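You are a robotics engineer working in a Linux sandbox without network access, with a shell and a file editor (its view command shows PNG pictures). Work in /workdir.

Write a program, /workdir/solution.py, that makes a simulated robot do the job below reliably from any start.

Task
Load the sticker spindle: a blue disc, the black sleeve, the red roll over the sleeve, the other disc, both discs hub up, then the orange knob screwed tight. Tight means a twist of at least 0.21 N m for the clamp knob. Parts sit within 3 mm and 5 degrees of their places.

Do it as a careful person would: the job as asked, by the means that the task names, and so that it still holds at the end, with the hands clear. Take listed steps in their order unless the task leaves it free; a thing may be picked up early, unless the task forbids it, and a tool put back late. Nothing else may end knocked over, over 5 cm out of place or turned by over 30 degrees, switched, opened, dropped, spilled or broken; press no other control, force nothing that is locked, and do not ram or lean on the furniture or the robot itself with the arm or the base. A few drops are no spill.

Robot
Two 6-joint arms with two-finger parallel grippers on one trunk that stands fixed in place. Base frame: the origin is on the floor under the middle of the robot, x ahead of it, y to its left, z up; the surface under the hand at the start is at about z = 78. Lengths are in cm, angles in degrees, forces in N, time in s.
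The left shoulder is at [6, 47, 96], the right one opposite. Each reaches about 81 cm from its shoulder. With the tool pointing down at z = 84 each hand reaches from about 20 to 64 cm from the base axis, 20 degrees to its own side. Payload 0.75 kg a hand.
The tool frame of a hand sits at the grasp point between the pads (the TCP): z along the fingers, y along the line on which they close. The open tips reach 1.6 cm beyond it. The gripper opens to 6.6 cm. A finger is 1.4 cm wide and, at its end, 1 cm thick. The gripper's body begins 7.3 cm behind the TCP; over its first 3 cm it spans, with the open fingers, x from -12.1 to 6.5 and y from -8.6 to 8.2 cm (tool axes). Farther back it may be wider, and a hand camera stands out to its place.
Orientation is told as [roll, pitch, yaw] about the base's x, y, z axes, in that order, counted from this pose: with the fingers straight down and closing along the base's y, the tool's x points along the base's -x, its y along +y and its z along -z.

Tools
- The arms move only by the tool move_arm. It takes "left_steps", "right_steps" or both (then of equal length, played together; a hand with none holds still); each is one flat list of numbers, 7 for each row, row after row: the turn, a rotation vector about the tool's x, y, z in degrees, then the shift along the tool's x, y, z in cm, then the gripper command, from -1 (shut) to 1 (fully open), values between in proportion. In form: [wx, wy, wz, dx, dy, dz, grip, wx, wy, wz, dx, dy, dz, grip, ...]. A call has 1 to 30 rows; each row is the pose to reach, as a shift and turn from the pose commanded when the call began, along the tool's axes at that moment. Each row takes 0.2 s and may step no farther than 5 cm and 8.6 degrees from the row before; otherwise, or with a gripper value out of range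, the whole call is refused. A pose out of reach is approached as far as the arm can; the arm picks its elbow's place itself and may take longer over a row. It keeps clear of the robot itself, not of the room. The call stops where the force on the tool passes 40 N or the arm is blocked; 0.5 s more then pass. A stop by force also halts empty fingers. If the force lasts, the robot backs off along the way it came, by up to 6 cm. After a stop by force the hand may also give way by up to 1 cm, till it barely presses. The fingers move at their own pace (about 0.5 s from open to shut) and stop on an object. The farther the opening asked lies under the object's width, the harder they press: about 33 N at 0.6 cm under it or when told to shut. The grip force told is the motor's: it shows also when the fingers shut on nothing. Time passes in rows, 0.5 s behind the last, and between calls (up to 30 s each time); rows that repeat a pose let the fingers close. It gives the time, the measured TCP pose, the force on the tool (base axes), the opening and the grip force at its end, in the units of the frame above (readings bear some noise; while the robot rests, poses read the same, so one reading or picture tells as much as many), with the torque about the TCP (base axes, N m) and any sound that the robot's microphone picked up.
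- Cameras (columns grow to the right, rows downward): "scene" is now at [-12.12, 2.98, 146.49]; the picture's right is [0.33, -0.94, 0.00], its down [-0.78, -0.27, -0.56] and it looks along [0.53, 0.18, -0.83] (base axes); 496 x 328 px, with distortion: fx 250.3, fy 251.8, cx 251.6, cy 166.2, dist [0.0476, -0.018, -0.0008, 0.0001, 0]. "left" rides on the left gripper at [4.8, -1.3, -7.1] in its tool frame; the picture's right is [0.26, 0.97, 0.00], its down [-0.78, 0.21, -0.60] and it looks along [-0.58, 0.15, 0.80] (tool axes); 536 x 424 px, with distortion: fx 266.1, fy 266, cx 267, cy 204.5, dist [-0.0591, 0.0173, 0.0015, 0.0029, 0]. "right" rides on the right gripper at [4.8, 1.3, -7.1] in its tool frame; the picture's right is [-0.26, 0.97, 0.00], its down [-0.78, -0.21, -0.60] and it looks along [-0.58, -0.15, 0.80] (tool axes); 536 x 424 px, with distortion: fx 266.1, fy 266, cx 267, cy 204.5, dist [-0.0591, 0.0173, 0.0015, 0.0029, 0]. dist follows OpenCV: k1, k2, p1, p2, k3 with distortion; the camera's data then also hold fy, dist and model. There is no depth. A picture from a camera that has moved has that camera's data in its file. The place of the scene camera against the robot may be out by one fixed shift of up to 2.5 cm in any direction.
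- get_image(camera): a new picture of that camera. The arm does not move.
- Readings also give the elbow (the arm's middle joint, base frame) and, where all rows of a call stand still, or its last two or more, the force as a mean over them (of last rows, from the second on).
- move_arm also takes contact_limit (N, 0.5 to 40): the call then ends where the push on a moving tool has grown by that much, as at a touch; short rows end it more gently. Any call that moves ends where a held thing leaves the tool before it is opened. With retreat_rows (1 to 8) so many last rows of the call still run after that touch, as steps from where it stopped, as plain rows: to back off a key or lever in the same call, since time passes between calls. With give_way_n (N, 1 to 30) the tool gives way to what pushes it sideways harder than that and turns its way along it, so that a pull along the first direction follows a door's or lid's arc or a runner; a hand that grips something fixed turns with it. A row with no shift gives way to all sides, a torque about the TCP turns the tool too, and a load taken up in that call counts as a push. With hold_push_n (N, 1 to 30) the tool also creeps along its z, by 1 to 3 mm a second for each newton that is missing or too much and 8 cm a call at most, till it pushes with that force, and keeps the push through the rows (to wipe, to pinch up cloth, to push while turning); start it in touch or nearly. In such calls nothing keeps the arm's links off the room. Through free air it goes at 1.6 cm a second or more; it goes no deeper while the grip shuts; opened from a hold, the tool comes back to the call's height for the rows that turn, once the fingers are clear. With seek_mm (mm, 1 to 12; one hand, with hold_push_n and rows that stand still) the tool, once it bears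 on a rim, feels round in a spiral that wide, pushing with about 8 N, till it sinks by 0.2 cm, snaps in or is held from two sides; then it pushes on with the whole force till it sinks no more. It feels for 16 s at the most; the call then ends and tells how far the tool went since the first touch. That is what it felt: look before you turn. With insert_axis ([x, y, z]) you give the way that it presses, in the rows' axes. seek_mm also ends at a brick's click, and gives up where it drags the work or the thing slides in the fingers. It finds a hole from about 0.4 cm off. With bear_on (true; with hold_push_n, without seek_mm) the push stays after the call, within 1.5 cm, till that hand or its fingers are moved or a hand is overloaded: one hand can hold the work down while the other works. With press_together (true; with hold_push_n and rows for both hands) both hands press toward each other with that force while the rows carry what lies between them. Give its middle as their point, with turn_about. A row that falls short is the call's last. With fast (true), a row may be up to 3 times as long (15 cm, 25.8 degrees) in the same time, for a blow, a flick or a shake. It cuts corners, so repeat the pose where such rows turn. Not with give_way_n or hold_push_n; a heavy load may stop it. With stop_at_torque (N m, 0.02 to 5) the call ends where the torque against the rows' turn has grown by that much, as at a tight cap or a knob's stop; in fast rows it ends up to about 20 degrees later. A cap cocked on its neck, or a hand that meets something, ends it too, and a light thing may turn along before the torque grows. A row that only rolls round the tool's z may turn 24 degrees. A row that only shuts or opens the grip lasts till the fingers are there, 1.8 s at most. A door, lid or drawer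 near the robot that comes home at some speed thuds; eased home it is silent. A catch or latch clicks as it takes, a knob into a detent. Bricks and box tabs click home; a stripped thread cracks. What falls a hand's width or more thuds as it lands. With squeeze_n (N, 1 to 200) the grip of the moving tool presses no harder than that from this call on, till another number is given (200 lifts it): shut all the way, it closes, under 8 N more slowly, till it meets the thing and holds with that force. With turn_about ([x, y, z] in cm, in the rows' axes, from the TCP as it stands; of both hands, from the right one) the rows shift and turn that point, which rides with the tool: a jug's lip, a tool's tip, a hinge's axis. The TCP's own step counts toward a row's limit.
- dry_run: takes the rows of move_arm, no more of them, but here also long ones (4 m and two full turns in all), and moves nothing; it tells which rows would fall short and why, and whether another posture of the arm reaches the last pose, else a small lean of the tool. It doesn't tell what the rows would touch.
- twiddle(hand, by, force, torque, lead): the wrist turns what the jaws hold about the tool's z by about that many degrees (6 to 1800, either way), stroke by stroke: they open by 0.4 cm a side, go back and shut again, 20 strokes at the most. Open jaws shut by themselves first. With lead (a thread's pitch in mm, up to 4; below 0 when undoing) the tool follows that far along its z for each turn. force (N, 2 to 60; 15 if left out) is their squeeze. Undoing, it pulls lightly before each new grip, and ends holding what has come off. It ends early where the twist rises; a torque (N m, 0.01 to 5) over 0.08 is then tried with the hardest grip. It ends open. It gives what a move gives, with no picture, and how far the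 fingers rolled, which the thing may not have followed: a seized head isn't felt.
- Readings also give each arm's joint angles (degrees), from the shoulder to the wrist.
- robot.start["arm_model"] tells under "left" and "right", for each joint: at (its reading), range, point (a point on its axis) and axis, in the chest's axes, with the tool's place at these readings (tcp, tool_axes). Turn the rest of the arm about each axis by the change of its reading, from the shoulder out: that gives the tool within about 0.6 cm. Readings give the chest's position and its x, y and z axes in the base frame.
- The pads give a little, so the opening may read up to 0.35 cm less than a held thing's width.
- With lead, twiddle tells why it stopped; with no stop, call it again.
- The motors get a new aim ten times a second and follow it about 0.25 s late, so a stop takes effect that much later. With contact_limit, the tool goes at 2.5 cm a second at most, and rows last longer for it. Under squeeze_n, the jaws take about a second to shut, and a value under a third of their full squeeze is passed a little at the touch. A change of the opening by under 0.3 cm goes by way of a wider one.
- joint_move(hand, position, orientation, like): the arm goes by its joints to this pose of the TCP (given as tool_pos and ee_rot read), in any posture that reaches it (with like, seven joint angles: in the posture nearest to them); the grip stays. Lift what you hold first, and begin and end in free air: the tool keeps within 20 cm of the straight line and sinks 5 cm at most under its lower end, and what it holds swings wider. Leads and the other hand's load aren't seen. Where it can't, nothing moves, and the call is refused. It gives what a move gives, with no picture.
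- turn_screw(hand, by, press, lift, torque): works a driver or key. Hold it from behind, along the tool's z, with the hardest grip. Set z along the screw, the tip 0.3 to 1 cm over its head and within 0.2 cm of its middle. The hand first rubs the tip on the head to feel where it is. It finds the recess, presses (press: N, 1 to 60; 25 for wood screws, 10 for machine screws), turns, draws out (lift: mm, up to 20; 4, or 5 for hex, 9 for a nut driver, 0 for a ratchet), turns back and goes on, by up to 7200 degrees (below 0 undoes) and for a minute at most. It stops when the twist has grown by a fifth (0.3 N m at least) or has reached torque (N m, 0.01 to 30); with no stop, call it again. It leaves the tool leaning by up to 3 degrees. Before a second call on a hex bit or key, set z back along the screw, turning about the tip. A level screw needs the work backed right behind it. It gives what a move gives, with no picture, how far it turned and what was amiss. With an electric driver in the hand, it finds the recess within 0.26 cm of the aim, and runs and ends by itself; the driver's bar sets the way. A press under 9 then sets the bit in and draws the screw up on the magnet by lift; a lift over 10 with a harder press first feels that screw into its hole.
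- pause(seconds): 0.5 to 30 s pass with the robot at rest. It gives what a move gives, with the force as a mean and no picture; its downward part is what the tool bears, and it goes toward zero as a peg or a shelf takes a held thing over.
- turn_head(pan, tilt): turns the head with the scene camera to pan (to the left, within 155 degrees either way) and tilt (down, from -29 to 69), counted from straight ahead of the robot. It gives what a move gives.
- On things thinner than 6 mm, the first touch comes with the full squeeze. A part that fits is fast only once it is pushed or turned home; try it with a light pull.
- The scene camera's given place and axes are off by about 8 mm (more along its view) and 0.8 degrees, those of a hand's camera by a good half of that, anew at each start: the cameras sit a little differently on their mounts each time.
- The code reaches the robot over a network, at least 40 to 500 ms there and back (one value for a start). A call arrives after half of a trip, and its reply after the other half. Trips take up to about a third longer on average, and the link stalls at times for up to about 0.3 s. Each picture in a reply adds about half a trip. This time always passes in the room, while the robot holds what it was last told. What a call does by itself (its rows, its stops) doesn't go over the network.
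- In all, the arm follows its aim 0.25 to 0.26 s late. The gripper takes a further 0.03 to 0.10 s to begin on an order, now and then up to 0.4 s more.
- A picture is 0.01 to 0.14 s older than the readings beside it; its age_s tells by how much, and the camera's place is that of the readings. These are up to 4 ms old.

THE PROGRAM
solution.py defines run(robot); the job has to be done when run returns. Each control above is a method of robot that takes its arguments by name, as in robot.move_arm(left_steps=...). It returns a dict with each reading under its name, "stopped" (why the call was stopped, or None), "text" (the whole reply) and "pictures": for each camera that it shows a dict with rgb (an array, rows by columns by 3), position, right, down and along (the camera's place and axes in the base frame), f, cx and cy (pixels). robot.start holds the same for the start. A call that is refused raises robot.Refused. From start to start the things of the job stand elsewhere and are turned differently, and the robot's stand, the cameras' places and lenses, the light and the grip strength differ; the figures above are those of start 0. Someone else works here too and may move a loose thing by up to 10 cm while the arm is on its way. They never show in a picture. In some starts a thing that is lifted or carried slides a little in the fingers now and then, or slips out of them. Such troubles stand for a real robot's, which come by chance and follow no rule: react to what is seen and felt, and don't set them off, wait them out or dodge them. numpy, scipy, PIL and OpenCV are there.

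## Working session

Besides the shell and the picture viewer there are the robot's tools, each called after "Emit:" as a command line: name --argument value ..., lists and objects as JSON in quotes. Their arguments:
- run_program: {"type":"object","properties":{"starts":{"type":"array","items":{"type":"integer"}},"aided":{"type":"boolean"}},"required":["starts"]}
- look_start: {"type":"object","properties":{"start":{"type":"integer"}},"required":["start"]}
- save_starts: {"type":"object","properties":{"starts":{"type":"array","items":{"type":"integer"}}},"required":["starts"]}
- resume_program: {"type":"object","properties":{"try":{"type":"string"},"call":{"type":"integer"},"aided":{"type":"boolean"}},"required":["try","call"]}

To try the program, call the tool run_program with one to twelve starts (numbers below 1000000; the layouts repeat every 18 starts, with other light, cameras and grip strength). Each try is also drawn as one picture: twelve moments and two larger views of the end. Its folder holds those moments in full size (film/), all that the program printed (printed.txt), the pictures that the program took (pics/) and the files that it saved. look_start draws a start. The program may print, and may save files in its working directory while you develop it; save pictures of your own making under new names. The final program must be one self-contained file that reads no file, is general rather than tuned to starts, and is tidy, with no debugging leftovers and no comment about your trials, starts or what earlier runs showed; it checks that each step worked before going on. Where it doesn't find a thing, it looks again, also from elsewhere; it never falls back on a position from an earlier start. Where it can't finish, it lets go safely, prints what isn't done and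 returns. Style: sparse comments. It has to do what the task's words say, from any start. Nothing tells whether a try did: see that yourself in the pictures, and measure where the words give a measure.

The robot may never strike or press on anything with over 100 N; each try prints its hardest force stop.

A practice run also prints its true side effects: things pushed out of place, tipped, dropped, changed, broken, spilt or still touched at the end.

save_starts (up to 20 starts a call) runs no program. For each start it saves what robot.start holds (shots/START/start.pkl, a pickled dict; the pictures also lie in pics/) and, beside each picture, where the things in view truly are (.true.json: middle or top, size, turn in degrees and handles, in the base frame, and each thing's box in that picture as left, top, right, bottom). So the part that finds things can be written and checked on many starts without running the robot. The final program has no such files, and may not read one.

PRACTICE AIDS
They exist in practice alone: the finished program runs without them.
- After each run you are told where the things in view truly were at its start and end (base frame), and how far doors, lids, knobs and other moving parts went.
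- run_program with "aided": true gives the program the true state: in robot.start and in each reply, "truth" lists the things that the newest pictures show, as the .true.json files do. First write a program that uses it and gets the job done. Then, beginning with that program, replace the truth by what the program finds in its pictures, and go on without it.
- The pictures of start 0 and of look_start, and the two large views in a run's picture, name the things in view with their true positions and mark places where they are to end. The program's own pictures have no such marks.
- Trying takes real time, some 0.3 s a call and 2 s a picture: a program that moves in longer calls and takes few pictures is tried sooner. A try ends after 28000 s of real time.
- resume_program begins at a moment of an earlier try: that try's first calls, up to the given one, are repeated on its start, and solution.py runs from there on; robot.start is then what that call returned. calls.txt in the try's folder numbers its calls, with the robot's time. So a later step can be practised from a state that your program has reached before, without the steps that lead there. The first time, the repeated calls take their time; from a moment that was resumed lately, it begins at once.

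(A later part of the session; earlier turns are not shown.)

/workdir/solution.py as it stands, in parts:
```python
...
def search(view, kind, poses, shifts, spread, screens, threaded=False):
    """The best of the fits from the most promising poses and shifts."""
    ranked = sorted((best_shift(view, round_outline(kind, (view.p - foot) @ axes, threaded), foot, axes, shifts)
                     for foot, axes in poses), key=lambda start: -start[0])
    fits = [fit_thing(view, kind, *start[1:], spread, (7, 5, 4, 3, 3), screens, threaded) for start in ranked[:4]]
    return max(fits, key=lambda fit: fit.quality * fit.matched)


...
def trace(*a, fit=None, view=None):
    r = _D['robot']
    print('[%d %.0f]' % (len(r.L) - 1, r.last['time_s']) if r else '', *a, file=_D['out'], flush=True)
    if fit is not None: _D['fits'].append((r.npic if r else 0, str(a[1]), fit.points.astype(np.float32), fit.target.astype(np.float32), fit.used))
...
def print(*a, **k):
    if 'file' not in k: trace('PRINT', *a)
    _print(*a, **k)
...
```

View /tmp/sl2.png

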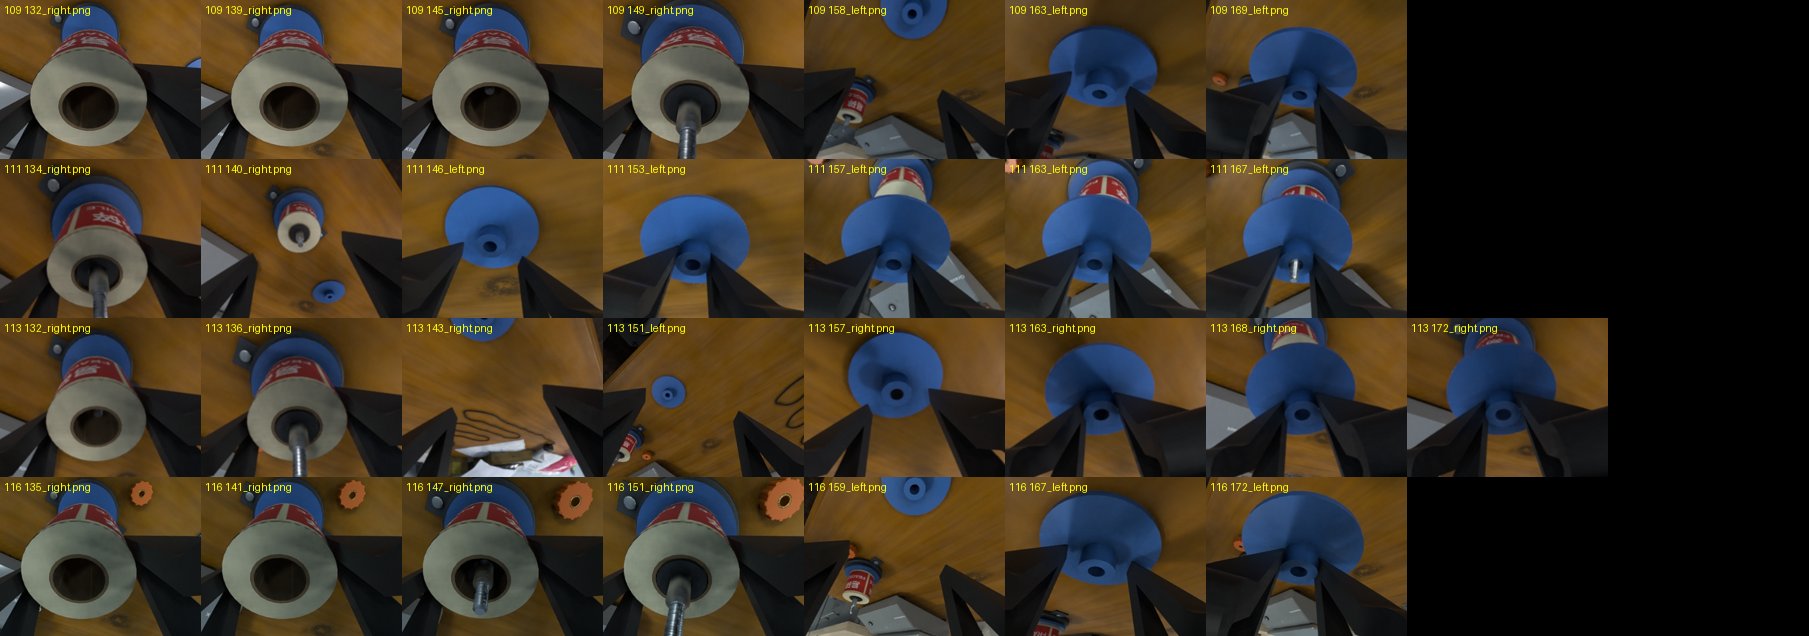

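Emit:
run_program --starts '[1,2,3,4,5,6,7,8,9,10]'

```text
start 1: the program ran to its end; ended at 777 s after 487 calls; force stops 0; side effects: none; picture: runs/029_start1/film.png
truly, at the start (base frame, cm): guide disc middle [38.3, 13.4, 78.9], turned 74.0 degrees; core sleeve middle [32.6, -15.4, 80.2], turned -51.0 degrees; sticker roll middle [47.1, -24.5, 80.8], turned -126.0 degrees; guide disc middle [51.5, 8.5, 78.9], turned -95.0 degrees; clamp knob middle [34.3, -10.1, 78.9], turned 71.0 degrees; parcel scale tare button middle [57.6, -25.0, 84.4], slid to -0.0 (shut 0.0, open 0.2); parcel scale middle [69.5, -19.0, 97.0], turned -90.0 degrees; rubber stamp middle [66.0, -46.0, 90.9], turned -80.0 degrees
truly, at the end (base frame, cm): guide disc middle [42.2, -7.6, 86.5], turned 74.0 degrees; sticker roll middle [42.2, -7.5, 82.6], turned -112.0 degrees; guide disc middle [42.2, -7.5, 80.3], turned -108.0 degrees; clamp knob middle [30.6, 0.5, 79.4], turned 179.0 degrees
truly, parts that move: parcel scale tare button slides from 0 (shut) to 2 (open) mm: -0 at the start, -0 to -0 on the way, -0 at the end; mode dial turns from -40 (shut) to 40 (open) degrees: -40 at the start, -40 to -40 on the way, -40 at the end; undo key slides from 0 (shut) to 3 (open) mm: -0 at the start, -0 to -0 on the way, -0 at the end; print key slides from 0 (shut) to 3 (open) mm: -0 at the start, -0 to -0 on the way, -0 at the end; feed key slides from 0 (shut) to 3 (open) mm: -0 at the start, -0 to -0 on the way, -0 at the end
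Trying again: dropped for the test
Trying again: the fingers met something above the knob
Trying again: the fingers met something above the knob
Trying again: the fingers met something above the knob
Trying again: the fingers met something above the knob
Trying again: the fingers met something above the knob
Trying again: the fingers met something above the knob
Trying again: the fingers met something above the knob
Trying again: the fingers met something above the knob
Trying again: the fingers met something above the knob
Stopped: the fingers met something above the knob
Not done: the knob is not fitted, the knob is not tight

start 2: the program ran to its end; ended at 413 s after 279 calls; force stops 0; side effects: spool knob on the floor; picture: runs/029_start2/film.png
truly, at the start (base frame, cm): guide disc middle [37.2, 18.2, 78.9], turned 151.0 degrees; core sleeve middle [52.5, 16.6, 80.2], turned 74.0 degrees; sticker roll middle [42.9, -6.5, 80.8], turned 164.0 degrees; guide disc middle [54.5, 26.9, 78.9], turned -105.0 degrees; clamp knob middle [39.3, 3.4, 78.9], turned -65.0 degrees; parcel scale tare button middle [62.6, -10.0, 84.4], slid to -0.0 (shut 0.0, open 0.2)
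truly, at the end (base frame, cm): guide disc middle [47.3, 7.5, 80.3], turned 151.0 degrees; sticker roll middle [47.3, 7.5, 82.6], turned -179.0 degrees; guide disc middle [47.2, 7.4, 86.5], turned -135.0 degrees
truly, parts that move: parcel scale tare button slides from 0 (shut) to 2 (open) mm: -0 at the start, -0 to -0 on the way, -0 at the end; feed key slides from 0 (shut) to 3 (open) mm: -0 at the start, -0 to -0 on the way, -0 at the end; mode dial turns from -40 (shut) to 40 (open) degrees: -40 at the start, -40 to -40 on the way, -40 at the end; undo key slides from 0 (shut) to 3 (open) mm: -0 at the start, -0 to -0 on the way, -0 at the end; print key slides from 0 (shut) to 3 (open) mm: -0 at the start, -0 to -0 on the way, -0 at the end
Trying again: dropped for the test
Stopped: the knob was not found
Not done: the knob is not fitted, the knob is not tight

start 3: the program ran to its end; ended at 605 s after 336 calls; force stops 0; side effects: none; picture: runs/029_start3/film.png
truly, at the start (base frame, cm): guide disc middle [34.1, 11.9, 78.9], turned -85.0 degrees; core sleeve middle [51.3, 7.3, 80.2], turned 89.0 degrees; sticker roll middle [35.0, -16.0, 80.8], turned -152.0 degrees; guide disc middle [46.5, 15.8, 78.9], turned -167.0 degrees; clamp knob middle [27.0, -6.6, 78.9], turned 104.0 degrees; parcel scale tare button middle [52.6, -20.0, 84.4], slid to -0.0 (shut 0.0, open 0.2); parcel scale middle [64.5, -14.0, 97.0], turned -90.0 degrees; rubber stamp middle [61.0, -41.0, 90.9], turned -80.0 degrees
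truly, at the end (base frame, cm): guide disc middle [37.2, -2.5, 80.3], turned -100.0 degrees; sticker roll middle [37.1, -2.4, 82.6], turned -136.0 degrees; guide disc middle [37.2, -2.5, 86.5], turned 166.0 degrees; clamp knob middle [36.3, 96.1, 79.4], turned -93.0 degrees; parcel scale tare button middle [52.6, -20.0, 84.4], slid to -0.0 (shut 0.0, open 0.2)
truly, parts that move: parcel scale tare button slides from 0 (shut) to 2 (open) mm: -0 at the start, -0 to -0 on the way, -0 at the end; feed key slides from 0 (shut) to 3 (open) mm: -0 at the start, -0 to -0 on the way, -0 at the end; mode dial turns from -40 (shut) to 40 (open) degrees: -40 at the start, -40 to -40 on the way, -40 at the end; undo key slides from 0 (shut) to 3 (open) mm: -0 at the start, -0 to -0 on the way, -0 at the end; printer lid turns from 0 (shut) to 105 (open) degrees: -0 at the start, -0 to -0 on the way, -0 at the end; print key slides from 0 (shut) to 3 (open) mm: -0 at the start, -0 to -0 on the way, -0 at the end; terminal power switch turns from -12 (shut) to 12 (open) degrees: 12 at the start, 12 to 12 on the way, 12 at the end
Trying again: the right arm was stopped on its way up
Trying again: the right arm was stopped on its way up
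Trying again: dropped for the test
Stopped: the knob was not found
Not done: the knob is not fitted, the knob is not tight

start 4: the program ran to its end; ended at 455 s after 289 calls; force stops 0; side effects: none; picture: runs/029_start4/film.png
truly, at the start (base frame, cm): guide disc middle [39.8, 24.5, 78.9], turned -92.0 degrees; core sleeve middle [37.1, -13.0, 80.2], turned -135.0 degrees; sticker roll middle [28.3, -16.2, 80.8], turned -28.0 degrees; guide disc middle [40.1, 12.5, 78.9], turned 107.0 degrees; clamp knob middle [48.6, 4.7, 78.9], turned 121.0 degrees; parcel scale tare button middle [52.6, -20.0, 84.4], slid to -0.0 (shut 0.0, open 0.2)
truly, at the end (base frame, cm): guide disc middle [37.1, -2.5, 86.5], turned -123.0 degrees; sticker roll middle [37.2, -2.5, 82.6], turned -28.0 degrees; guide disc middle [37.2, -2.4, 80.3], turned 92.0 degrees; clamp knob middle [37.2, -2.5, 88.3], turned 92.0 degrees; parcel scale tare button middle [52.6, -20.0, 84.4], slid to -0.0 (shut 0.0, open 0.2); rubber stamp middle [61.0, -41.0, 90.9], turned -80.0 degrees
truly, parts that move: parcel scale tare button slides from 0 (shut) to 2 (open) mm: -0 at the start, -0 to -0 on the way, -0 at the end; feed key slides from 0 (shut) to 3 (open) mm: -0 at the start, -0 to -0 on the way, -0 at the end; undo key slides from 0 (shut) to 3 (open) mm: -0 at the start, -0 to -0 on the way, -0 at the end; print key slides from 0 (shut) to 3 (open) mm: -0 at the start, -0 to -0 on the way, -0 at the end; mode dial turns from -40 (shut) to 40 (open) degrees: -40 at the start, -40 to -40 on the way, -40 at the end
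Trying again: dropped for the test
The spindle is loaded and the knob is tight.

start 5: the program ran to its end; ended at 328 s after 223 calls; force stops 0; side effects: none; picture: runs/029_start5/film.png
truly, at the start (base frame, cm): guide disc middle [26.7, -9.3, 78.9], turned -38.0 degrees; core sleeve middle [44.4, -27.2, 80.2], turned 21.0 degrees; sticker roll middle [30.3, -24.3, 80.8], turned 146.0 degrees; guide disc middle [32.2, 15.1, 78.9], turned -163.0 degrees; clamp knob middle [45.5, -13.4, 78.9], turned -155.0 degrees; parcel scale tare button middle [52.6, -30.0, 84.4], slid to -0.0 (shut 0.0, open 0.2)
truly, at the end (base frame, cm): guide disc middle [37.2, -12.5, 80.3], turned -65.0 degrees; core sleeve middle [37.3, -12.5, 83.4], turned 35.0 degrees; sticker roll middle [37.2, -12.6, 82.6], turned 147.0 degrees; guide disc middle [37.1, -12.5, 86.5], turned 180.0 degrees; clamp knob middle [43.2, -13.9, 78.9], turned 34.0 degrees; parcel scale tare button middle [52.6, -30.0, 84.4], slid to -0.0 (shut 0.0, open 0.2)
truly, parts that move: parcel scale tare button slides from 0 (shut) to 2 (open) mm: -0 at the start, -0 to -0 on the way, -0 at the end; feed key slides from 0 (shut) to 3 (open) mm: -0 at the start, -0 to -0 on the way, -0 at the end
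Trying again: dropped for the test
Trying again: there is no room to take the knob
Trying again: there is no room to take the knob
Trying again: there is no room to take the knob
Trying again: there is no room to take the knob
Trying again: there is no room to take the knob
Trying again: there is no room to take the knob
Trying again: there is no room to take the knob
Trying again: there is no room to take the knob
Trying again: there is no room to take the knob
Stopped: there is no room to take the knob
Not done: the knob is not fitted, the knob is not tight

start 6: the program ran to its end; ended at 552 s after 302 calls; force stops 0; side effects: spool knob on the floor; picture: runs/029_start6/film.png
truly, at the start (base frame, cm): guide disc middle [30.6, 25.7, 78.9], turned 117.0 degrees; core sleeve middle [45.5, -7.1, 80.2], turned 64.0 degrees; sticker roll middle [37.4, 0.9, 80.8], turned -75.0 degrees; guide disc middle [44.9, 25.3, 78.9], turned 13.0 degrees; clamp knob middle [29.1, 3.4, 78.9], turned -104.0 degrees; parcel scale tare button middle [52.6, -5.0, 84.4], slid to -0.0 (shut 0.0, open 0.2); parcel scale middle [64.5, 1.0, 97.0], turned -90.0 degrees; rubber stamp middle [61.0, -26.0, 90.9], turned -80.0 degrees
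truly, at the end (base frame, cm): guide disc middle [37.2, 12.5, 86.5], turned 103.0 degrees; sticker roll middle [37.2, 12.7, 82.6], turned -59.0 degrees; guide disc middle [37.2, 12.5, 80.3], turned -1.0 degrees; rubber stamp middle [61.0, -26.0, 90.9], turned -80.0 degrees
truly, parts that move: parcel scale tare button slides from 0 (shut) to 2 (open) mm: -0 at the start, -0 to -0 on the way, -0 at the end; mode dial turns from -40 (shut) to 40 (open) degrees: -40 at the start, -40 to -40 on the way, -40 at the end; feed key slides from 0 (shut) to 3 (open) mm: -0 at the start, -0 to -0 on the way, -0 at the end; terminal power switch turns from -12 (shut) to 12 (open) degrees: 12 at the start, 12 to 12 on the way, 12 at the end; print key slides from 0 (shut) to 3 (open) mm: -0 at the start, -0 to -0 on the way, -0 at the end; undo key slides from 0 (shut) to 3 (open) mm: -0 at the start, -0 to -0 on the way, -0 at the end
Trying again: dropped for the test
Stopped: the knob was not found
Not done: the knob is not fitted, the knob is not tight

start 7: the program ran to its end; ended at 759 s after 369 calls; force stops 0; side effects: none; picture: runs/029_start7/film.png
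truly, at the start (base frame, cm): guide disc middle [34.9, 5.0, 78.9], turned 94.0 degrees; core sleeve middle [34.1, -6.7, 80.2], turned -99.0 degrees; sticker roll middle [39.0, -24.3, 80.8], turned -37.0 degrees; guide disc middle [50.5, 10.1, 78.9], turned -58.0 degrees; clamp knob middle [50.2, -9.3, 78.9], turned 38.0 degrees; parcel scale tare button middle [57.6, -25.0, 84.4], slid to -0.0 (shut 0.0, open 0.2)
truly, at the end (base frame, cm): guide disc middle [42.2, -7.6, 80.3], turned 79.0 degrees; sticker roll middle [42.1, -7.6, 82.6], turned -26.0 degrees; guide disc middle [42.2, -7.5, 86.6], turned -73.0 degrees; clamp knob middle [45.3, -8.4, 86.7], turned -64.0 degrees; parcel scale tare button middle [57.6, -25.0, 84.4], slid to -0.0 (shut 0.0, open 0.2)
truly, parts that move: parcel scale tare button slides from 0 (shut) to 2 (open) mm: -0 at the start, -0 to -0 on the way, -0 at the end; mode dial turns from -40 (shut) to 40 (open) degrees: -40 at the start, -40 to -40 on the way, -40 at the end; undo key slides from 0 (shut) to 3 (open) mm: -0 at the start, -0 to -0 on the way, -0 at the end; feed key slides from 0 (shut) to 3 (open) mm: -0 at the start, -0 to -0 on the way, -0 at the end; print key slides from 0 (shut) to 3 (open) mm: -0 at the start, -0 to -0 on the way, -0 at the end
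Trying again: dropped for the test
Stopped: the knob was not found
Not done: the knob is not fitted, the knob is not tight

start 8: the program ran to its end; ended at 472 s after 299 calls; force stops 0; side effects: none; picture: runs/029_start8/film.png
truly, at the start (base frame, cm): guide disc middle [36.4, 13.2, 78.9], turned -159.0 degrees; core sleeve middle [48.6, -3.5, 80.2], turned 93.0 degrees; sticker roll middle [49.4, -20.9, 80.8], turned -94.0 degrees; guide disc middle [49.3, 7.0, 78.9], turned -127.0 degrees; clamp knob middle [36.3, -2.9, 78.9], turned -52.0 degrees; parcel scale tare button middle [57.6, -25.0, 84.4], slid to -0.0 (shut 0.0, open 0.2); parcel scale middle [69.5, -19.0, 97.0], turned -90.0 degrees
truly, at the end (base frame, cm): guide disc middle [42.2, -7.5, 86.5], turned -168.0 degrees; sticker roll middle [42.3, -7.5, 82.6], turned -60.0 degrees; guide disc middle [42.2, -7.5, 80.3], turned -137.0 degrees; clamp knob middle [42.2, -7.5, 88.3], turned -39.0 degrees; parcel scale tare button middle [57.6, -25.0, 84.4], slid to -0.0 (shut 0.0, open 0.2)
truly, parts that move: parcel scale tare button slides from 0 (shut) to 2 (open) mm: -0 at the start, -0 to -0 on the way, -0 at the end; mode dial turns from -40 (shut) to 40 (open) degrees: -40 at the start, -40 to -40 on the way, -40 at the end; undo key slides from 0 (shut) to 3 (open) mm: -0 at the start, -0 to -0 on the way, -0 at the end; feed key slides from 0 (shut) to 3 (open) mm: -0 at the start, -0 to -0 on the way, -0 at the end
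Trying again: dropped for the test
The spindle is loaded and the knob is tight.

start 9: the program ran to its end; ended at 495 s after 291 calls; force stops 0; side effects: spool knob on the floor; picture: runs/029_start9/film.png
truly, at the start (base frame, cm): guide disc middle [42.5, 18.4, 78.9], turned 27.0 degrees; core sleeve middle [39.9, -2.8, 80.2], turned 101.0 degrees; sticker roll middle [53.1, -4.8, 80.8], turned -95.0 degrees; guide disc middle [56.7, 20.0, 78.9], turned -5.0 degrees; clamp knob middle [38.8, -12.9, 78.9], turned 73.0 degrees; parcel scale tare button middle [62.6, -10.0, 84.4], slid to -0.0 (shut 0.0, open 0.2)
truly, at the end (base frame, cm): guide disc middle [47.2, 7.4, 80.3], turned 12.0 degrees; sticker roll middle [47.2, 7.4, 82.6], turned -93.0 degrees; guide disc middle [47.2, 7.5, 86.5], turned -21.0 degrees
truly, parts that move: parcel scale tare button slides from 0 (shut) to 2 (open) mm: -0 at the start, -0 to -0 on the way, -0 at the end; mode dial turns from -40 (shut) to 40 (open) degrees: -40 at the start, -40 to -40 on the way, -40 at the end; undo key slides from 0 (shut) to 3 (open) mm: -0 at the start, -0 to -0 on the way, -0 at the end; feed key slides from 0 (shut) to 3 (open) mm: -0 at the start, -0 to -0 on the way, -0 at the end; print key slides from 0 (shut) to 3 (open) mm: -0 at the start, -0 to -0 on the way, -0 at the end
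Trying again: dropped for the test
Stopped: the knob was not found
Not done: the knob is not fitted, the knob is not tight

start 10: the program ran to its end; ended at 480 s after 308 calls; force stops 0; side effects: none; picture: runs/029_start10/film.png
truly, at the start (base frame, cm): guide disc middle [28.9, -4.4, 78.9], turned -10.0 degrees; core sleeve middle [45.3, -8.3, 80.2], turned 178.0 degrees; sticker roll middle [53.3, -5.4, 80.8], turned -26.0 degrees; guide disc middle [34.9, 13.1, 78.9], turned 91.0 degrees; clamp knob middle [31.7, -21.3, 78.9], turned -68.0 degrees; parcel scale tare button middle [52.6, -30.0, 84.4], slid to -0.0 (shut 0.0, open 0.2); parcel scale middle [64.5, -24.0, 97.0], turned -90.0 degrees
truly, at the end (base frame, cm): guide disc middle [37.2, -12.5, 80.3], turned -25.0 degrees; sticker roll middle [37.3, -12.5, 82.6], turned -26.0 degrees; guide disc middle [37.2, -12.5, 86.5], turned 76.0 degrees; clamp knob middle [37.2, -12.5, 88.3], turned 70.0 degrees; parcel scale tare button middle [52.6, -30.0, 84.4], slid to -0.0 (shut 0.0, open 0.2)
truly, parts that move: parcel scale tare button slides from 0 (shut) to 2 (open) mm: -0 at the start, -0 to -0 on the way, -0 at the end; mode dial turns from -40 (shut) to 40 (open) degrees: -40 at the start, -40 to -40 on the way, -40 at the end; undo key slides from 0 (shut) to 3 (open) mm: -0 at the start, -0 to -0 on the way, -0 at the end; printer lid turns from 0 (shut) to 105 (open) degrees: -0 at the start, -0 to -0 on the way, -0 at the end; print key slides from 0 (shut) to 3 (open) mm: -0 at the start, -0 to -0 on the way, -0 at the end; feed key slides from 0 (shut) to 3 (open) mm: -0 at the start, -0 to -0 on the way, -0 at the end
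Trying again: dropped for the test
The spindle is loaded and the knob is tight.
```

```bash
cd /workdir && cp dev/final_1.py solution.py && for d in runs/01[0-9]_* runs/02[0-9]_*; do if [ -f $d/trace.txt ]; then python - "$d" <<'E'
import sys,re
d=sys.argv[1]; last=None
for l in open(d+'/trace.txt'):
    m=re.search(r'in hand (\w+)',l)
    if m: last=m[1]
    if re.search('stopped on its way|left the hand',l) and ('AGAIN' in l or 'PRINT' in l): print(d,last,l.strip()[:110])
E
fi; done | awk '{k=$1" "$3; if(k!=p) print; p=k}' | head -70
```

```text
runs/014_start40 disc [119 173] PRINT Trying again: the left arm was stopped on its way
runs/015_start58 roll [92 168] PRINT Trying again: the right arm was stopped on its way up
runs/020_start71 roll [103 196] PRINT Trying again: the left arm was stopped on its way up
runs/022_start2 knob [429 585] PRINT Trying again: the left arm was stopped on its way up
runs/022_start2 knob [432 588] PRINT Trying again: the left arm was stopped on its way up
runs/022_start2 knob [434 591] PRINT Trying again: the left arm was stopped on its way up
runs/022_start3 roll [188 330] PRINT Trying again: the right arm was stopped on its way up
runs/022_start3 roll [209 374] PRINT Trying again: the right arm was stopped on its way
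runs/022_start5 roll [139 201] PRINT Trying again: the right arm was stopped on its way up
runs/022_start5 roll [156 223] PRINT Trying again: the right arm was stopped on its way up
runs/024_start78 roll [98 130] PRINT Trying again: the left arm was stopped on its way up
runs/024_start86 roll [105 178] PRINT Trying again: the left arm was stopped on its way
runs/025_start74 roll [103 136] PRINT Trying again: the left arm was stopped on its way up
runs/026_start13 roll [93 153] PRINT Trying again: the right arm was stopped on its way
runs/026_start14 roll [107 157] PRINT Trying again: the left arm was stopped on its way up
runs/026_start14 roll [127 194] PRINT Trying again: the left arm was stopped on its way up
runs/029_start3 roll [102 170] PRINT Trying again: the right arm was stopped on its way up
runs/029_start3 roll [118 195] PRINT Trying again: the right arm was stopped on its way up
```

```bash
cd /workdir && for s in 1 5 7; do echo == $s; grep -n -A32 DROP runs/029_start$s/trace.txt | cut -c1-190; done
```

```text
== 1
164:[175 230] DROP knob [-5.87 -2.05 13.11]
165-[176 231] SOUND heard: thud
166-[176 231] PRINT Trying again: dropped for the test
167-[180 235] right disc fitted q 0.90 cover 1.00 [-0.07 -0.05  0.04]
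168-[180 235] right disc fitted q 0.89 cover 0.41 [-0.07 -0.05  0.08]
169-[180 235] astray knob q 0.13 cover 1.00 [42.51 -7.03 88.47] [-0. -0.  1.] gap 10.38 colour 0.00
170-[180 235] astray knob q 1.00 cover 1.00 [ 33.77 -13.27  80.18] [ 0.01 -0.02 -1.  ] gap 0.27 colour 0.62
171-[180 235] route knob 5.59 right [147. 165.  60.] [ 34.   -20.    78.06]
172-[182 243] right disc fitted q 0.94 cover 0.67 [ 0.13 -0.13  0.01]
173-[182 243] right disc fitted q 1.00 cover 0.37 [ 0.1  -0.16  0.1 ]
174-[182 243] right knob fallen q 0.72 cover 1.00 [ 0.11 -0.04  0.09]
175-[182 243] right knob fallen q 0.72 cover 1.00 [ 0.11 -0.04  0.09]
176-[182 243] astray knob q 1.00 cover 1.00 [ 33.9  -13.32  80.14] [ 0.03  0.01 -1.  ] gap 0.23 colour 0.95
177-[184 247] right roll fitted q 0.94 cover 0.23 [ 0.22  0.08 -0.13]
178-[184 247] right disc fitted q 0.92 cover 0.32 [ 0.03 -0.12  0.02]
179-[184 247] right knob fallen q 0.74 cover 1.00 [ 0.07  0.04 -0.22]
180-[184 247]    surprise knob fallen
181-[184 247] AGAIN knob
182-[184 247] route knob 0.09 right [ 6. 45. 45.] None
183-[187 254] right disc fitted q 0.98 cover 0.96 [-0.01 -0.01 -0.01]
184-[187 254] right roll fitted q 0.92 cover 0.28 [-0.02  0.15 -0.05]
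185-[187 254] right disc fitted q 0.95 cover 0.57 [-0.05 -0.04  0.02]
186-[187 254] right knob loose q 0.74 cover 1.00 [-0.1   0.07 -0.34]
187-[187 254] right knob loose q 0.74 cover 1.00 [-0.1   0.07 -0.34]
188-[187 254] astray knob q 0.17 cover 1.00 [42.73 -6.89 88.66] [0.01 0.01 1.  ] gap 10.66 colour 0.01
189-[187 254] astray knob q 1.00 cover 1.00 [ 33.85 -13.24  79.78] [ 0.05  0.02 -1.  ] gap -0.08 colour 0.61
190-[187 254] AGAIN knob
191-[187 254] route knob 5.63 right [ 147. -120.   30.] [ 32. -14.  78.]
192-[189 262] right disc fitted q 0.95 cover 0.74 [ 0.12 -0.11  0.01]
193-[189 262] right disc fitted q 0.95 cover 0.30 [ 0.13 -0.14  0.05]
194-[189 262] right knob fallen q 0.73 cover 1.00 [ 0.13 -0.04 -0.  ]
195-[189 262] right knob fallen q 0.73 cover 1.00 [ 0.13 -0.04 -0.  ]
196-[189 262] astray knob q 1.00 cover 1.00 [ 33.97 -13.29  79.97] [ 0.06  0.04 -1.  ] gap 0.09 colour 0.98
== 5
168:[187 271] DROP knob [ 1.83 -0.42 13.34]
169-[188 273] SOUND heard: thud
170-[188 273] PRINT Trying again: dropped for the test
171-[192 278] right disc fitted q 0.94 cover 0.26 [-0.03  0.    0.  ]
172-[192 278] right disc fitted q 0.87 cover 1.00 [-0.07  0.05 -0.  ]
173-[192 278] right knob lost q 0.68 cover 0.66 [ 7.3   0.92 -0.01]
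174-[192 278] astray knob q 0.72 cover 1.00 [ 37.3  -12.56  87.6 ] [0.01 0.03 1.  ] gap 9.59 colour 0.00
175-[192 278] astray knob q 0.94 cover 0.71 [ 42.97 -13.39  78.38] [ 0.65 -0.19  0.74] gap -0.13 colour 0.51
176-[192 278] astray knob q 0.48 cover 1.00 [ 57.23 -13.87  78.56] [0.74 0.   0.67] gap -0.00 colour 0.00
177-[194 282] right disc fitted q 0.96 cover 0.34 [ 0.03 -0.05  0.03]
178-[194 282] right disc fitted q 0.96 cover 1.00 [-0.04  0.07 -0.05]
179-[194 282] right knob lost q 0.74 cover 1.00 [4.26 2.74 0.01]
180-[194 282] astray knob q 0.23 cover 1.00 [ 37.87 -11.77  88.01] [-0.01 -0.02  1.  ] gap 10.01 colour 0.00
181-[194 282] astray knob q 1.00 cover 1.00 [ 43.67 -13.62  79.98] [ 0.03  0.03 -1.  ] gap 0.15 colour 0.66
182-[194 282] PRINT Trying again: there is no room to take the knob
183-[197 289] right disc fitted q 1.00 cover 0.82 [-0.1   0.01  0.12]
184-[197 289] right knob lost q 0.67 cover 0.91 [3.17 1.61 0.03]
185-[197 289] astray knob q 0.74 cover 1.00 [ 37.56 -12.65  88.02] [-0.    0.03  1.  ] gap 10.01 colour 0.00
186-[197 289] astray knob q 0.95 cover 0.91 [ 43.59 -13.58  80.01] [ 0.01  0.04 -1.  ] gap 0.18 colour 0.48
187-[197 289] PRINT Trying again: there is no room to take the knob
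188-[200 293] right disc fitted q 0.95 cover 0.81 [-0.09 -0.    0.09]
189-[200 293] right knob lost q 0.67 cover 0.93 [3.02 1.7  0.01]
190-[200 293] astray knob q 0.49 cover 1.00 [ 37.63 -12.66  87.61] [0.   0.04 1.  ] gap 9.61 colour 0.00
191-[200 293] astray knob q 0.96 cover 0.96 [ 43.6  -13.58  79.95] [ 0.03  0.02 -1.  ] gap 0.14 colour 0.55
192-[200 293] PRINT Trying again: there is no room to take the knob
193-[203 297] right disc fitted q 1.00 cover 0.82 [-0.07  0.01  0.1 ]
194-[203 297] right knob lost q 0.66 cover 0.91 [3.13 1.6  0.01]
195-[203 297] astray knob q 0.75 cover 1.00 [ 37.62 -12.61  87.72] [-0.01  0.05  1.  ] gap 9.74 colour 0.00
196-[203 297] astray knob q 0.98 cover 0.92 [ 43.62 -13.6   79.99] [ 0.01  0.06 -1.  ] gap 0.17 colour 0.44
197-[203 297] PRINT Trying again: there is no room to take the knob
198-[206 301] right disc fitted q 0.98 cover 0.81 [-0.06  0.    0.09]
199-[206 301] right knob lost q 0.71 cover 0.91 [3.18 1.62 0.03]
200-[206 301] astray knob q 0.71 cover 1.00 [ 37.62 -12.63  87.73] [-0.02  0.05  1.  ] gap 9.75 colour 0.00
== 7
176:[172 302] DROP knob [ 2.66 -0.71 13.41]
177-[173 304] PRINT Trying again: dropped for the test
178-[177 308] right disc fitted q 0.77 cover 1.00 [-0.02  0.1  -0.05]
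179-[177 308] right disc fitted q 0.95 cover 0.32 [-0.05 -0.03  0.01]
180-[177 308] right knob lost q 0.59 cover 0.58 [7.86 4.33 0.07]
181-[177 308] right knob lost q 0.15 cover 0.58 [ 7.03  2.65 -0.  ]
182-[177 308] astray knob q 0.53 cover 1.00 [41.93 -8.7  87.62] [0.01 0.02 1.  ] gap 9.59 colour 0.00
183-[177 308] astray knob q 0.68 cover 0.50 [49.29 -7.96 78.69] [-0.62  0.24  0.75] gap 0.16 colour 0.90
184-[177 308] astray knob q 0.40 cover 0.40 [48.41 -5.71 79.28] [-0.01 -1.    0.04] gap -0.03 colour 0.81
185-[177 308] astray knob q 0.56 cover 0.71 [49.47 -9.43 79.35] [-0.52  0.85 -0.01] gap -0.00 colour 0.85
186-[177 308] astray knob q 0.75 cover 0.68 [47.81 -7.44 79.47] [ 0.87 -0.49 -0.05] gap 0.06 colour 0.81
187-[179 314] right disc fitted q 0.71 cover 0.96 [-0.14  0.05  0.02]
188-[179 314] right disc fitted q 0.88 cover 0.38 [-0.06 -0.08  0.06]
189-[179 314] astray knob q 0.18 cover 1.00 [42.01 -7.85 87.69] [ 0.   -0.01  1.  ] gap 9.65 colour 0.00
190-[179 314] astray knob q 0.80 cover 0.32 [46.75 -5.9  78.72] [-0.65 -0.34  0.68] gap 0.12 colour 1.00
191-[179 314] astray knob q 0.57 cover 0.31 [45.7  -7.47 78.68] [0.17 0.63 0.75] gap 0.14 colour 1.00
192-[179 314] astray knob q 0.64 cover 0.57 [47.65 -6.46 79.22] [-1.    0.03  0.09] gap -0.06 colour 0.95
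193-[179 314] astray knob q 0.39 cover 1.00 [62.06 -5.47 79.49] [ 0.15 -0.98 -0.1 ] gap -0.03 colour 0.02
194-[186 328] right disc fitted q 0.63 cover 0.51 [-0.19 -0.04  0.09]
195-[186 328] right knob lost q 0.64 cover 0.45 [0.8  8.02 0.06]
196-[186 328] astray knob q 0.17 cover 0.81 [42.23 -7.94 87.98] [ 0.   -0.02  1.  ] gap 9.96 colour 0.00
197-[186 328] astray knob q 0.00 cover 0.00 [44.51 -5.35 79.33] [ 0.87 -0.5   0.  ] gap 0.00 colour 0.00
198-[186 328] astray knob q 0.65 cover 0.38 [46.11 -7.63 78.68] [0.5  0.46 0.73] gap 0.14 colour 1.00
199-[186 328] astray knob q 0.00 cover 0.00 [44.48 -5.2  79.33] [ 0.87 -0.5   0.  ] gap 0.00 colour 0.00
200-[186 328] astray knob q 0.29 cover 1.00 [ 53.23 -12.41  79.32] [ 0.45  0.89 -0.03] gap -0.06 colour 0.04
201-[188 332] right disc fitted q 0.59 cover 0.30 [-0.19  0.08 -0.02]
202-[188 332] astray knob q 0.81 cover 0.20 [42.65 -9.08 87.49] [0.02 0.01 1.  ] gap 9.46 colour 0.00
203-[188 332] astray knob q 0.61 cover 0.59 [47.97 -6.31 79.23] [-0.99  0.02  0.12] gap -0.01 colour 1.00
204-[188 332] astray knob q 0.62 cover 1.00 [68.95 -6.47 79.25] [ 0.87 -0.5   0.  ] gap -0.08 colour 0.09
205-[188 332] astray knob q 0.71 cover 0.45 [45.78 -6.01 79.28] [ 0.85 -0.52  0.1 ] gap 0.02 colour 0.98
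206-[188 332] astray knob q 0.00 cover 0.00 [43.84 -5.34 79.33] [ 0.97 -0.26  0.  ] gap 0.00 colour 0.00
207-[190 336] right disc fitted q 0.67 cover 0.53 [-0.21  0.01  0.05]
208-[190 336] right knob lost q 0.58 cover 0.46 [1.69 8.08 0.06]
```

```bash
cd /workdir && sed -n 196,420p runs/029_start1/trace.txt | grep -v -E "disc fitted|roll fitted|q 0\.[0-4]" | uniq | cut -c1-170 | head -130
```

```text
[189 262] astray knob q 1.00 cover 1.00 [ 33.97 -13.29  79.97] [ 0.06  0.04 -1.  ] gap 0.09 colour 0.98
[191 265] right knob fallen q 0.76 cover 1.00 [-0.    0.04 -0.28]
[191 265]    surprise knob fallen
[191 265] AGAIN knob
[191 265] route knob 0.09 right [ 6. 45. 45.] None
[194 273] right knob loose q 0.74 cover 1.00 [-0.04  0.02 -0.36]
[194 273] right knob loose q 0.74 cover 1.00 [-0.04  0.02 -0.35]
[194 273] astray knob q 1.00 cover 1.00 [ 33.9  -13.23  79.7 ] [ 0.06  0.02 -1.  ] gap -0.10 colour 0.63
[194 273] AGAIN knob
[194 273] route knob 5.51 right [ 147. -120.   60.] [ 34.   -18.    77.92]
[196 281] right knob fallen q 0.73 cover 1.00 [0.06 0.01 0.02]
[196 281] astray knob q 1.00 cover 1.00 [ 33.96 -13.23  79.98] [ 0.04  0.02 -1.  ] gap 0.20 colour 0.93
[198 284] right knob fallen q 0.74 cover 1.00 [ 0.03 -0.02 -0.29]
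[198 284] astray knob q 1.00 cover 1.00 [ 34.   -13.23  79.79] [ 0.03 -0.   -1.  ] gap 0.06 colour 0.68
[202 288] in hand knob q 1.00 cover 1.00 [0.67 0.01 0.28] [-0.03 -0.07 -0.01] [-0.57 -1.02 -0.38] gap 4.86
[205 291] in hand knob q 0.98 cover 0.85 [ 0.67 -0.02  0.28] [ 0.03 -0.02  0.02] [ 0.03 -0.53  0.02] gap 2.67
[207 294] in hand knob q 0.98 cover 0.85 [ 0.66 -0.02  0.31] [-0.   -0.    0.03] [ 0.06 -0.26  0.04] gap 2.67
[209 299] in hand knob q 0.91 cover 0.82 [0.75 0.01 0.14] [ 0.09  0.03 -0.16] [ 0.24 -3.03  0.15] gap 2.67
[210 305]   lower 1.53 [-0.06  0.18  3.17] [-3.4, -2.5, 3.9] None
[211 305] in hand knob q 0.91 cover 0.85 [0.75 0.   0.14] [0.07 0.   0.05] [ 0.45 -3.34  0.29] gap 2.66
[212 307]   lower 0.03 [-0.06 -0.05  1.72] [-1.0, -0.5, 6.9] None
[217 317] astray knob q 0.95 cover 1.00 [ 32.96 -17.35  79.14] [0.55 0.84 0.07] gap -0.03 colour 0.82
[217 317] route knob 5.08 right [90.  0. 90.] [32.   0.  77.9]
[219 321] astray knob q 0.96 cover 1.00 [ 33.01 -17.47  79.27] [0.48 0.87 0.11] gap 0.12 colour 0.81
[221 324] astray knob q 0.98 cover 1.00 [ 33.   -17.54  79.16] [0.48 0.88 0.03] gap -0.04 colour 0.54
[224 328] in hand knob q 0.96 cover 1.00 [ 1.19 -0.12  1.05] [-0.1  -0.01  0.12] [-0.    0.35  0.02] gap 4.75
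[227 331] in hand knob q 0.90 cover 0.64 [ 1.15 -0.03  1.06] [-0.04 -0.03  0.  ] [ 0.   -0.4  -0.02] gap 2.64
[229 333] in hand knob q 0.83 cover 0.64 [ 1.27 -0.07  0.82] [ 0.12 -0.03 -0.23] [ 0.    0.   -0.03] gap 2.64
[231 336] in hand knob q 0.93 cover 0.64 [ 1.23 -0.05  0.95] [-0.04  0.02  0.13] [-0.   -0.09  0.07] gap 2.64
[232 341]   lower 1.51 [0.15 0.05 2.88] [0.5, 2.0, 2.6] None
[233 341] in hand knob q 0.87 cover 0.64 [ 1.15 -0.04  1.04] [-0.08  0.01  0.09] [-0.    0.38  0.03] gap 2.64
[234 343]   lower 0.01 [ 0.08 -0.15  1.19] [2.9, 3.5, 7.6] None
[239 350] astray knob q 1.00 cover 1.00 [32.02 -0.18 79.23] [-0.08  1.    0.05] gap 0.05 colour 0.86
[239 350] route knob 0.92 left [ -43. -180. -150.] [32.   0.  77.9]
[244 364] left knob fallen q 0.55 cover 1.00 [0.04 0.11 0.23]
[244 364] astray knob q 1.00 cover 1.00 [32.02 -0.41 79.22] [0.01 1.   0.  ] gap 0.01 colour 0.15
[248 368] in hand knob q 0.97 cover 1.00 [-0.3  -0.04  1.81] [ 0.11 -0.04 -0.11] [ 0.12 -1.05  0.11] gap 4.8
[251 371] in hand knob q 0.98 cover 0.80 [-0.35  0.01  1.83] [-0.07  0.01 -0.  ] [-0.07  0.15 -0.06] gap 2.61
[253 373] in hand knob q 0.91 cover 0.82 [-0.37  0.02  1.86] [-0.02  0.01  0.03] [-0.13  0.03 -0.12] gap 2.61
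[255 379] in hand knob q 0.98 cover 0.79 [-0.34  0.01  1.83] [ 0.03 -0.01 -0.02] [-0.09  0.48 -0.09] gap 2.61
[256 384]   lower 1.50 [0.38 0.05 1.84] [0.0, -1.3, 2.5] None
[257 384] in hand knob q 0.96 cover 0.80 [-0.35  0.01  1.84] [0.01 0.01 0.02] [-0.16  0.47 -0.15] gap 2.61
[258 386]   lower 0.00 [0.37 0.06 1.65] [1.7, -3.5, 9.1] None
[259 387]   lower 0.00 [ 0.43 -0.11  1.6 ] [-1.3, 9.5, 6.7] None
[260 388]   lower 0.00 [ 0.44 -0.12  1.59] [-0.3, 10.6, 5.7] None
[261 388]   lower 0.00 [ 0.45 -0.13  1.59] [-0.4, 9.6, 6.8] None
[262 390] UNWIND [ 1.32  6.94 -0.49  1.74 -2.4   1.9 ]
[267 402] right knob lost q 0.74 cover 1.00 [-0.33  0.63  0.06]
[267 402] astray knob q 1.00 cover 1.00 [30.14 -2.46 80.06] [ 0.03 -0.   -1.  ] gap 0.32 colour 0.63
[267 402] route knob 5.54 right [ 147. -135.   45.] [32.   -6.   77.89]
[269 409] right knob fallen q 0.72 cover 1.00 [-0.04 -0.02  0.06]
[269 409] astray knob q 1.00 cover 1.00 [30.14 -2.46 79.88] [ 0.04  0.   -1.  ] gap 0.14 colour 0.92
[271 412] right knob fallen q 0.77 cover 1.00 [ 0.01  0.02 -0.27]
[271 412]    surprise knob fallen
[271 412] AGAIN knob
[271 412] route knob 0.09 right [ 0. 30. 45.] None
[274 420] right knob loose q 0.74 cover 1.00 [-0.07  0.02 -0.21]
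[274 420] astray knob q 1.00 cover 1.00 [30.04 -2.43 79.83] [ 0.05  0.01 -1.  ] gap 0.07 colour 0.63
[274 420] AGAIN knob
[274 420] route knob 5.75 right [ 147. -120.   30.] [ 34.   -12.    77.89]
[276 429] right knob fallen q 0.73 cover 1.00 [0.08 0.01 0.05]
[276 429] astray knob q 1.00 cover 1.00 [30.15 -2.41 79.96] [ 0.05  0.01 -1.  ] gap 0.20 colour 0.96
[278 432] right knob fallen q 0.82 cover 1.00 [-0.02 -0.05 -0.27]
[278 432]    surprise knob fallen
[278 432] AGAIN knob
[278 432] route knob 0.09 right [ 0. 30. 45.] None
[281 440] right knob loose q 0.74 cover 1.00 [-0.06  0.05 -0.18]
[281 440] right knob loose q 0.74 cover 1.00 [-0.06  0.05 -0.17]
[281 440] astray knob q 1.00 cover 1.00 [30.04 -2.42 79.89] [ 0.05  0.01 -1.  ] gap 0.14 colour 0.63
[281 440] AGAIN knob
[281 440] route knob 5.65 left [147. 165. -90.] [32.    0.   77.89]
[284 452] left knob fallen q 0.73 cover 1.00 [ 0.11 -0.03  0.02]
[284 452] astray knob q 1.00 cover 1.00 [30.19 -2.43 80.03] [ 0.03  0.01 -1.  ] gap 0.31 colour 0.90
[284 452] AGAIN knob
[284 452] route knob 5.76 right [ 147. -135.   30.] [ 34.   -12.    77.84]
[287 465] right knob fallen q 0.73 cover 1.00 [ 0.02 -0.04  0.12]
[287 465] astray knob q 1.00 cover 1.00 [30.24 -2.45 79.96] [ 0.03  0.01 -1.  ] gap 0.27 colour 0.97
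[287 465] AGAIN knob
[287 465] route knob 5.24 right [ 147. -105.   30.] [ 34.   -12.    77.84]
[289 470] right knob fallen q 0.73 cover 1.00 [-0.05 -0.02  0.08]
[289 470] astray knob q 1.00 cover 1.00 [30.22 -2.45 79.92] [ 0.04  0.01 -1.  ] gap 0.22 colour 0.98
[291 473] right knob fallen q 0.70 cover 1.00 [-0.   -0.04 -0.27]
[291 473] right knob fallen q 0.70 cover 1.00 [-0.   -0.04 -0.28]
[291 473] astray knob q 1.00 cover 1.00 [30.25 -2.49 79.72] [ 0.03  0.01 -1.  ] gap 0.04 colour 0.84
[294 476] in hand knob q 1.00 cover 1.00 [ 0.73 -0.07  0.34] [-0.04 -0.02 -0.04] [-0.45 -0.78 -0.3 ] gap 4.8
[297 479] in hand knob q 1.00 cover 0.82 [ 0.77 -0.02  0.29] [ 0.05 -0.02 -0.04] [-0.33 -0.7  -0.22] gap 2.65
[299 481] in hand knob q 1.00 cover 0.82 [ 0.76 -0.02  0.3 ] [ 0.01 -0.01  0.02] [-0.34 -0.62 -0.22] gap 2.65
[302 489] in hand knob q 0.95 cover 0.85 [ 0.77 -0.02  0.32] [ 0.02 -0.01  0.03] [-0.11  0.06 -0.07] gap 2.65
[303 495]   lower 1.50 [ 0.29 -0.05  3.17] [-1.2, -2.6, 4.3] None
[304 495] in hand knob q 0.89 cover 0.85 [ 0.75 -0.03  0.33] [-0.02 -0.02  0.01] [ 0.1  -0.41  0.07] gap 2.65
[305 497]   lower 0.00 [ 0.06 -0.32  1.64] [0.9, -0.4, 4.0] None
[310 506] astray knob q 0.95 cover 1.00 [ 33.67 -11.75  79.1 ] [0.9  0.44 0.07] gap -0.01 colour 0.77
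[310 506] route knob 5.17 right [90.  0. 90.] [32.    0.   77.85]
[312 511] astray knob q 0.96 cover 1.00 [ 33.68 -11.83  79.16] [0.86 0.5  0.1 ] gap 0.06 colour 0.81
[314 514] right knob fallen q 0.53 cover 1.00 [ 0.16  0.12 -0.06]
[314 514] astray knob q 1.00 cover 1.00 [ 33.66 -11.84  79.13] [0.85 0.52 0.04] gap -0.02 colour 0.67
[319 519] in hand knob q 0.98 cover 1.00 [ 1.28 -0.11  0.85] [-0.02 -0.05  0.06] [ 0.    0.68 -0.02] gap 4.8
[322 522] in hand knob q 0.94 cover 0.66 [ 1.25 -0.03  0.82] [-0.03 -0.03 -0.05] [0.01 1.28 0.08] gap 2.67
[324 524] in hand knob q 0.94 cover 0.68 [ 1.25 -0.04  0.81] [-0.   -0.   -0.04] [0.01 0.98 0.09] gap 2.67
[326 528] in hand knob q 0.90 cover 0.64 [ 1.24 -0.02  0.85] [-0.    0.02  0.01] [0.   0.12 0.12] gap 2.67
[327 533]   lower 1.51 [-0.01 -0.15  2.82] [-0.6, -0.6, 2.0] None
[328 533] in hand knob q 0.93 cover 0.64 [ 1.23 -0.02  0.86] [-0.02  0.01  0.01] [0.   0.47 0.1 ] gap 2.67
[329 535]   lower 0.01 [0.05 0.04 1.24] [0.7, 1.2, 4.2] None
[335 547] astray knob q 0.98 cover 1.00 [30.96 -0.   79.33] [ 0.06  1.   -0.03] gap 0.12 colour 1.00
[335 547] route knob 0.66 left [ -43. -180.   15.] [38.    6.   77.84]
[335 547] UNWIND [ 0.49  1.57  8.72  1.05 -6.94 -0.05]
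[338 557] left knob fallen q 0.77 cover 1.00 [0.12 0.02 0.18]
[338 557] left knob fallen q 0.77 cover 1.00 [0.13 0.   0.16]
[338 557] astray knob q 1.00 cover 1.00 [31.12 -0.14 79.27] [ 0.02  1.   -0.02] gap 0.08 colour 0.53
[338 557] UNWIND [ 1.21  4.92  2.69  9.06 -3.51 -9.08]
[341 562] left knob fallen q 0.56 cover 1.00 [-0.03  0.33  0.22]
[341 562] astray knob q 1.00 cover 1.00 [31.1  -0.2  79.25] [0.02 1.   0.  ] gap 0.08 colour 0.20
[341 562] UNWIND [  1.02   7.72   0.36  10.44   0.24 -10.65]
[343 564] UNWIND [  1.16   7.75   0.22  10.37   0.01 -10.41]
[345 566] UNWIND [  1.07   7.68   0.49  10.36   0.16 -10.37]
[347 570] PRINT Trying again: the fingers met something above the knob
[348 571] UNWIND [ 1.05  7.84  0.11  9.65  0.25 -9.47]
[350 574] route knob 0.65 left [ -43. -180.   15.] [38.    6.   77.84]
[350 574] UNWIND [ 1.2   4.33  1.8   7.81 -1.86 -8.21]
[353 579] UNWIND [ 1.31  6.9   2.14  7.58 -2.52 -7.5 ]
[356 584] left knob fallen q 0.66 cover 1.00 [-0.01  0.48  0.38]
```

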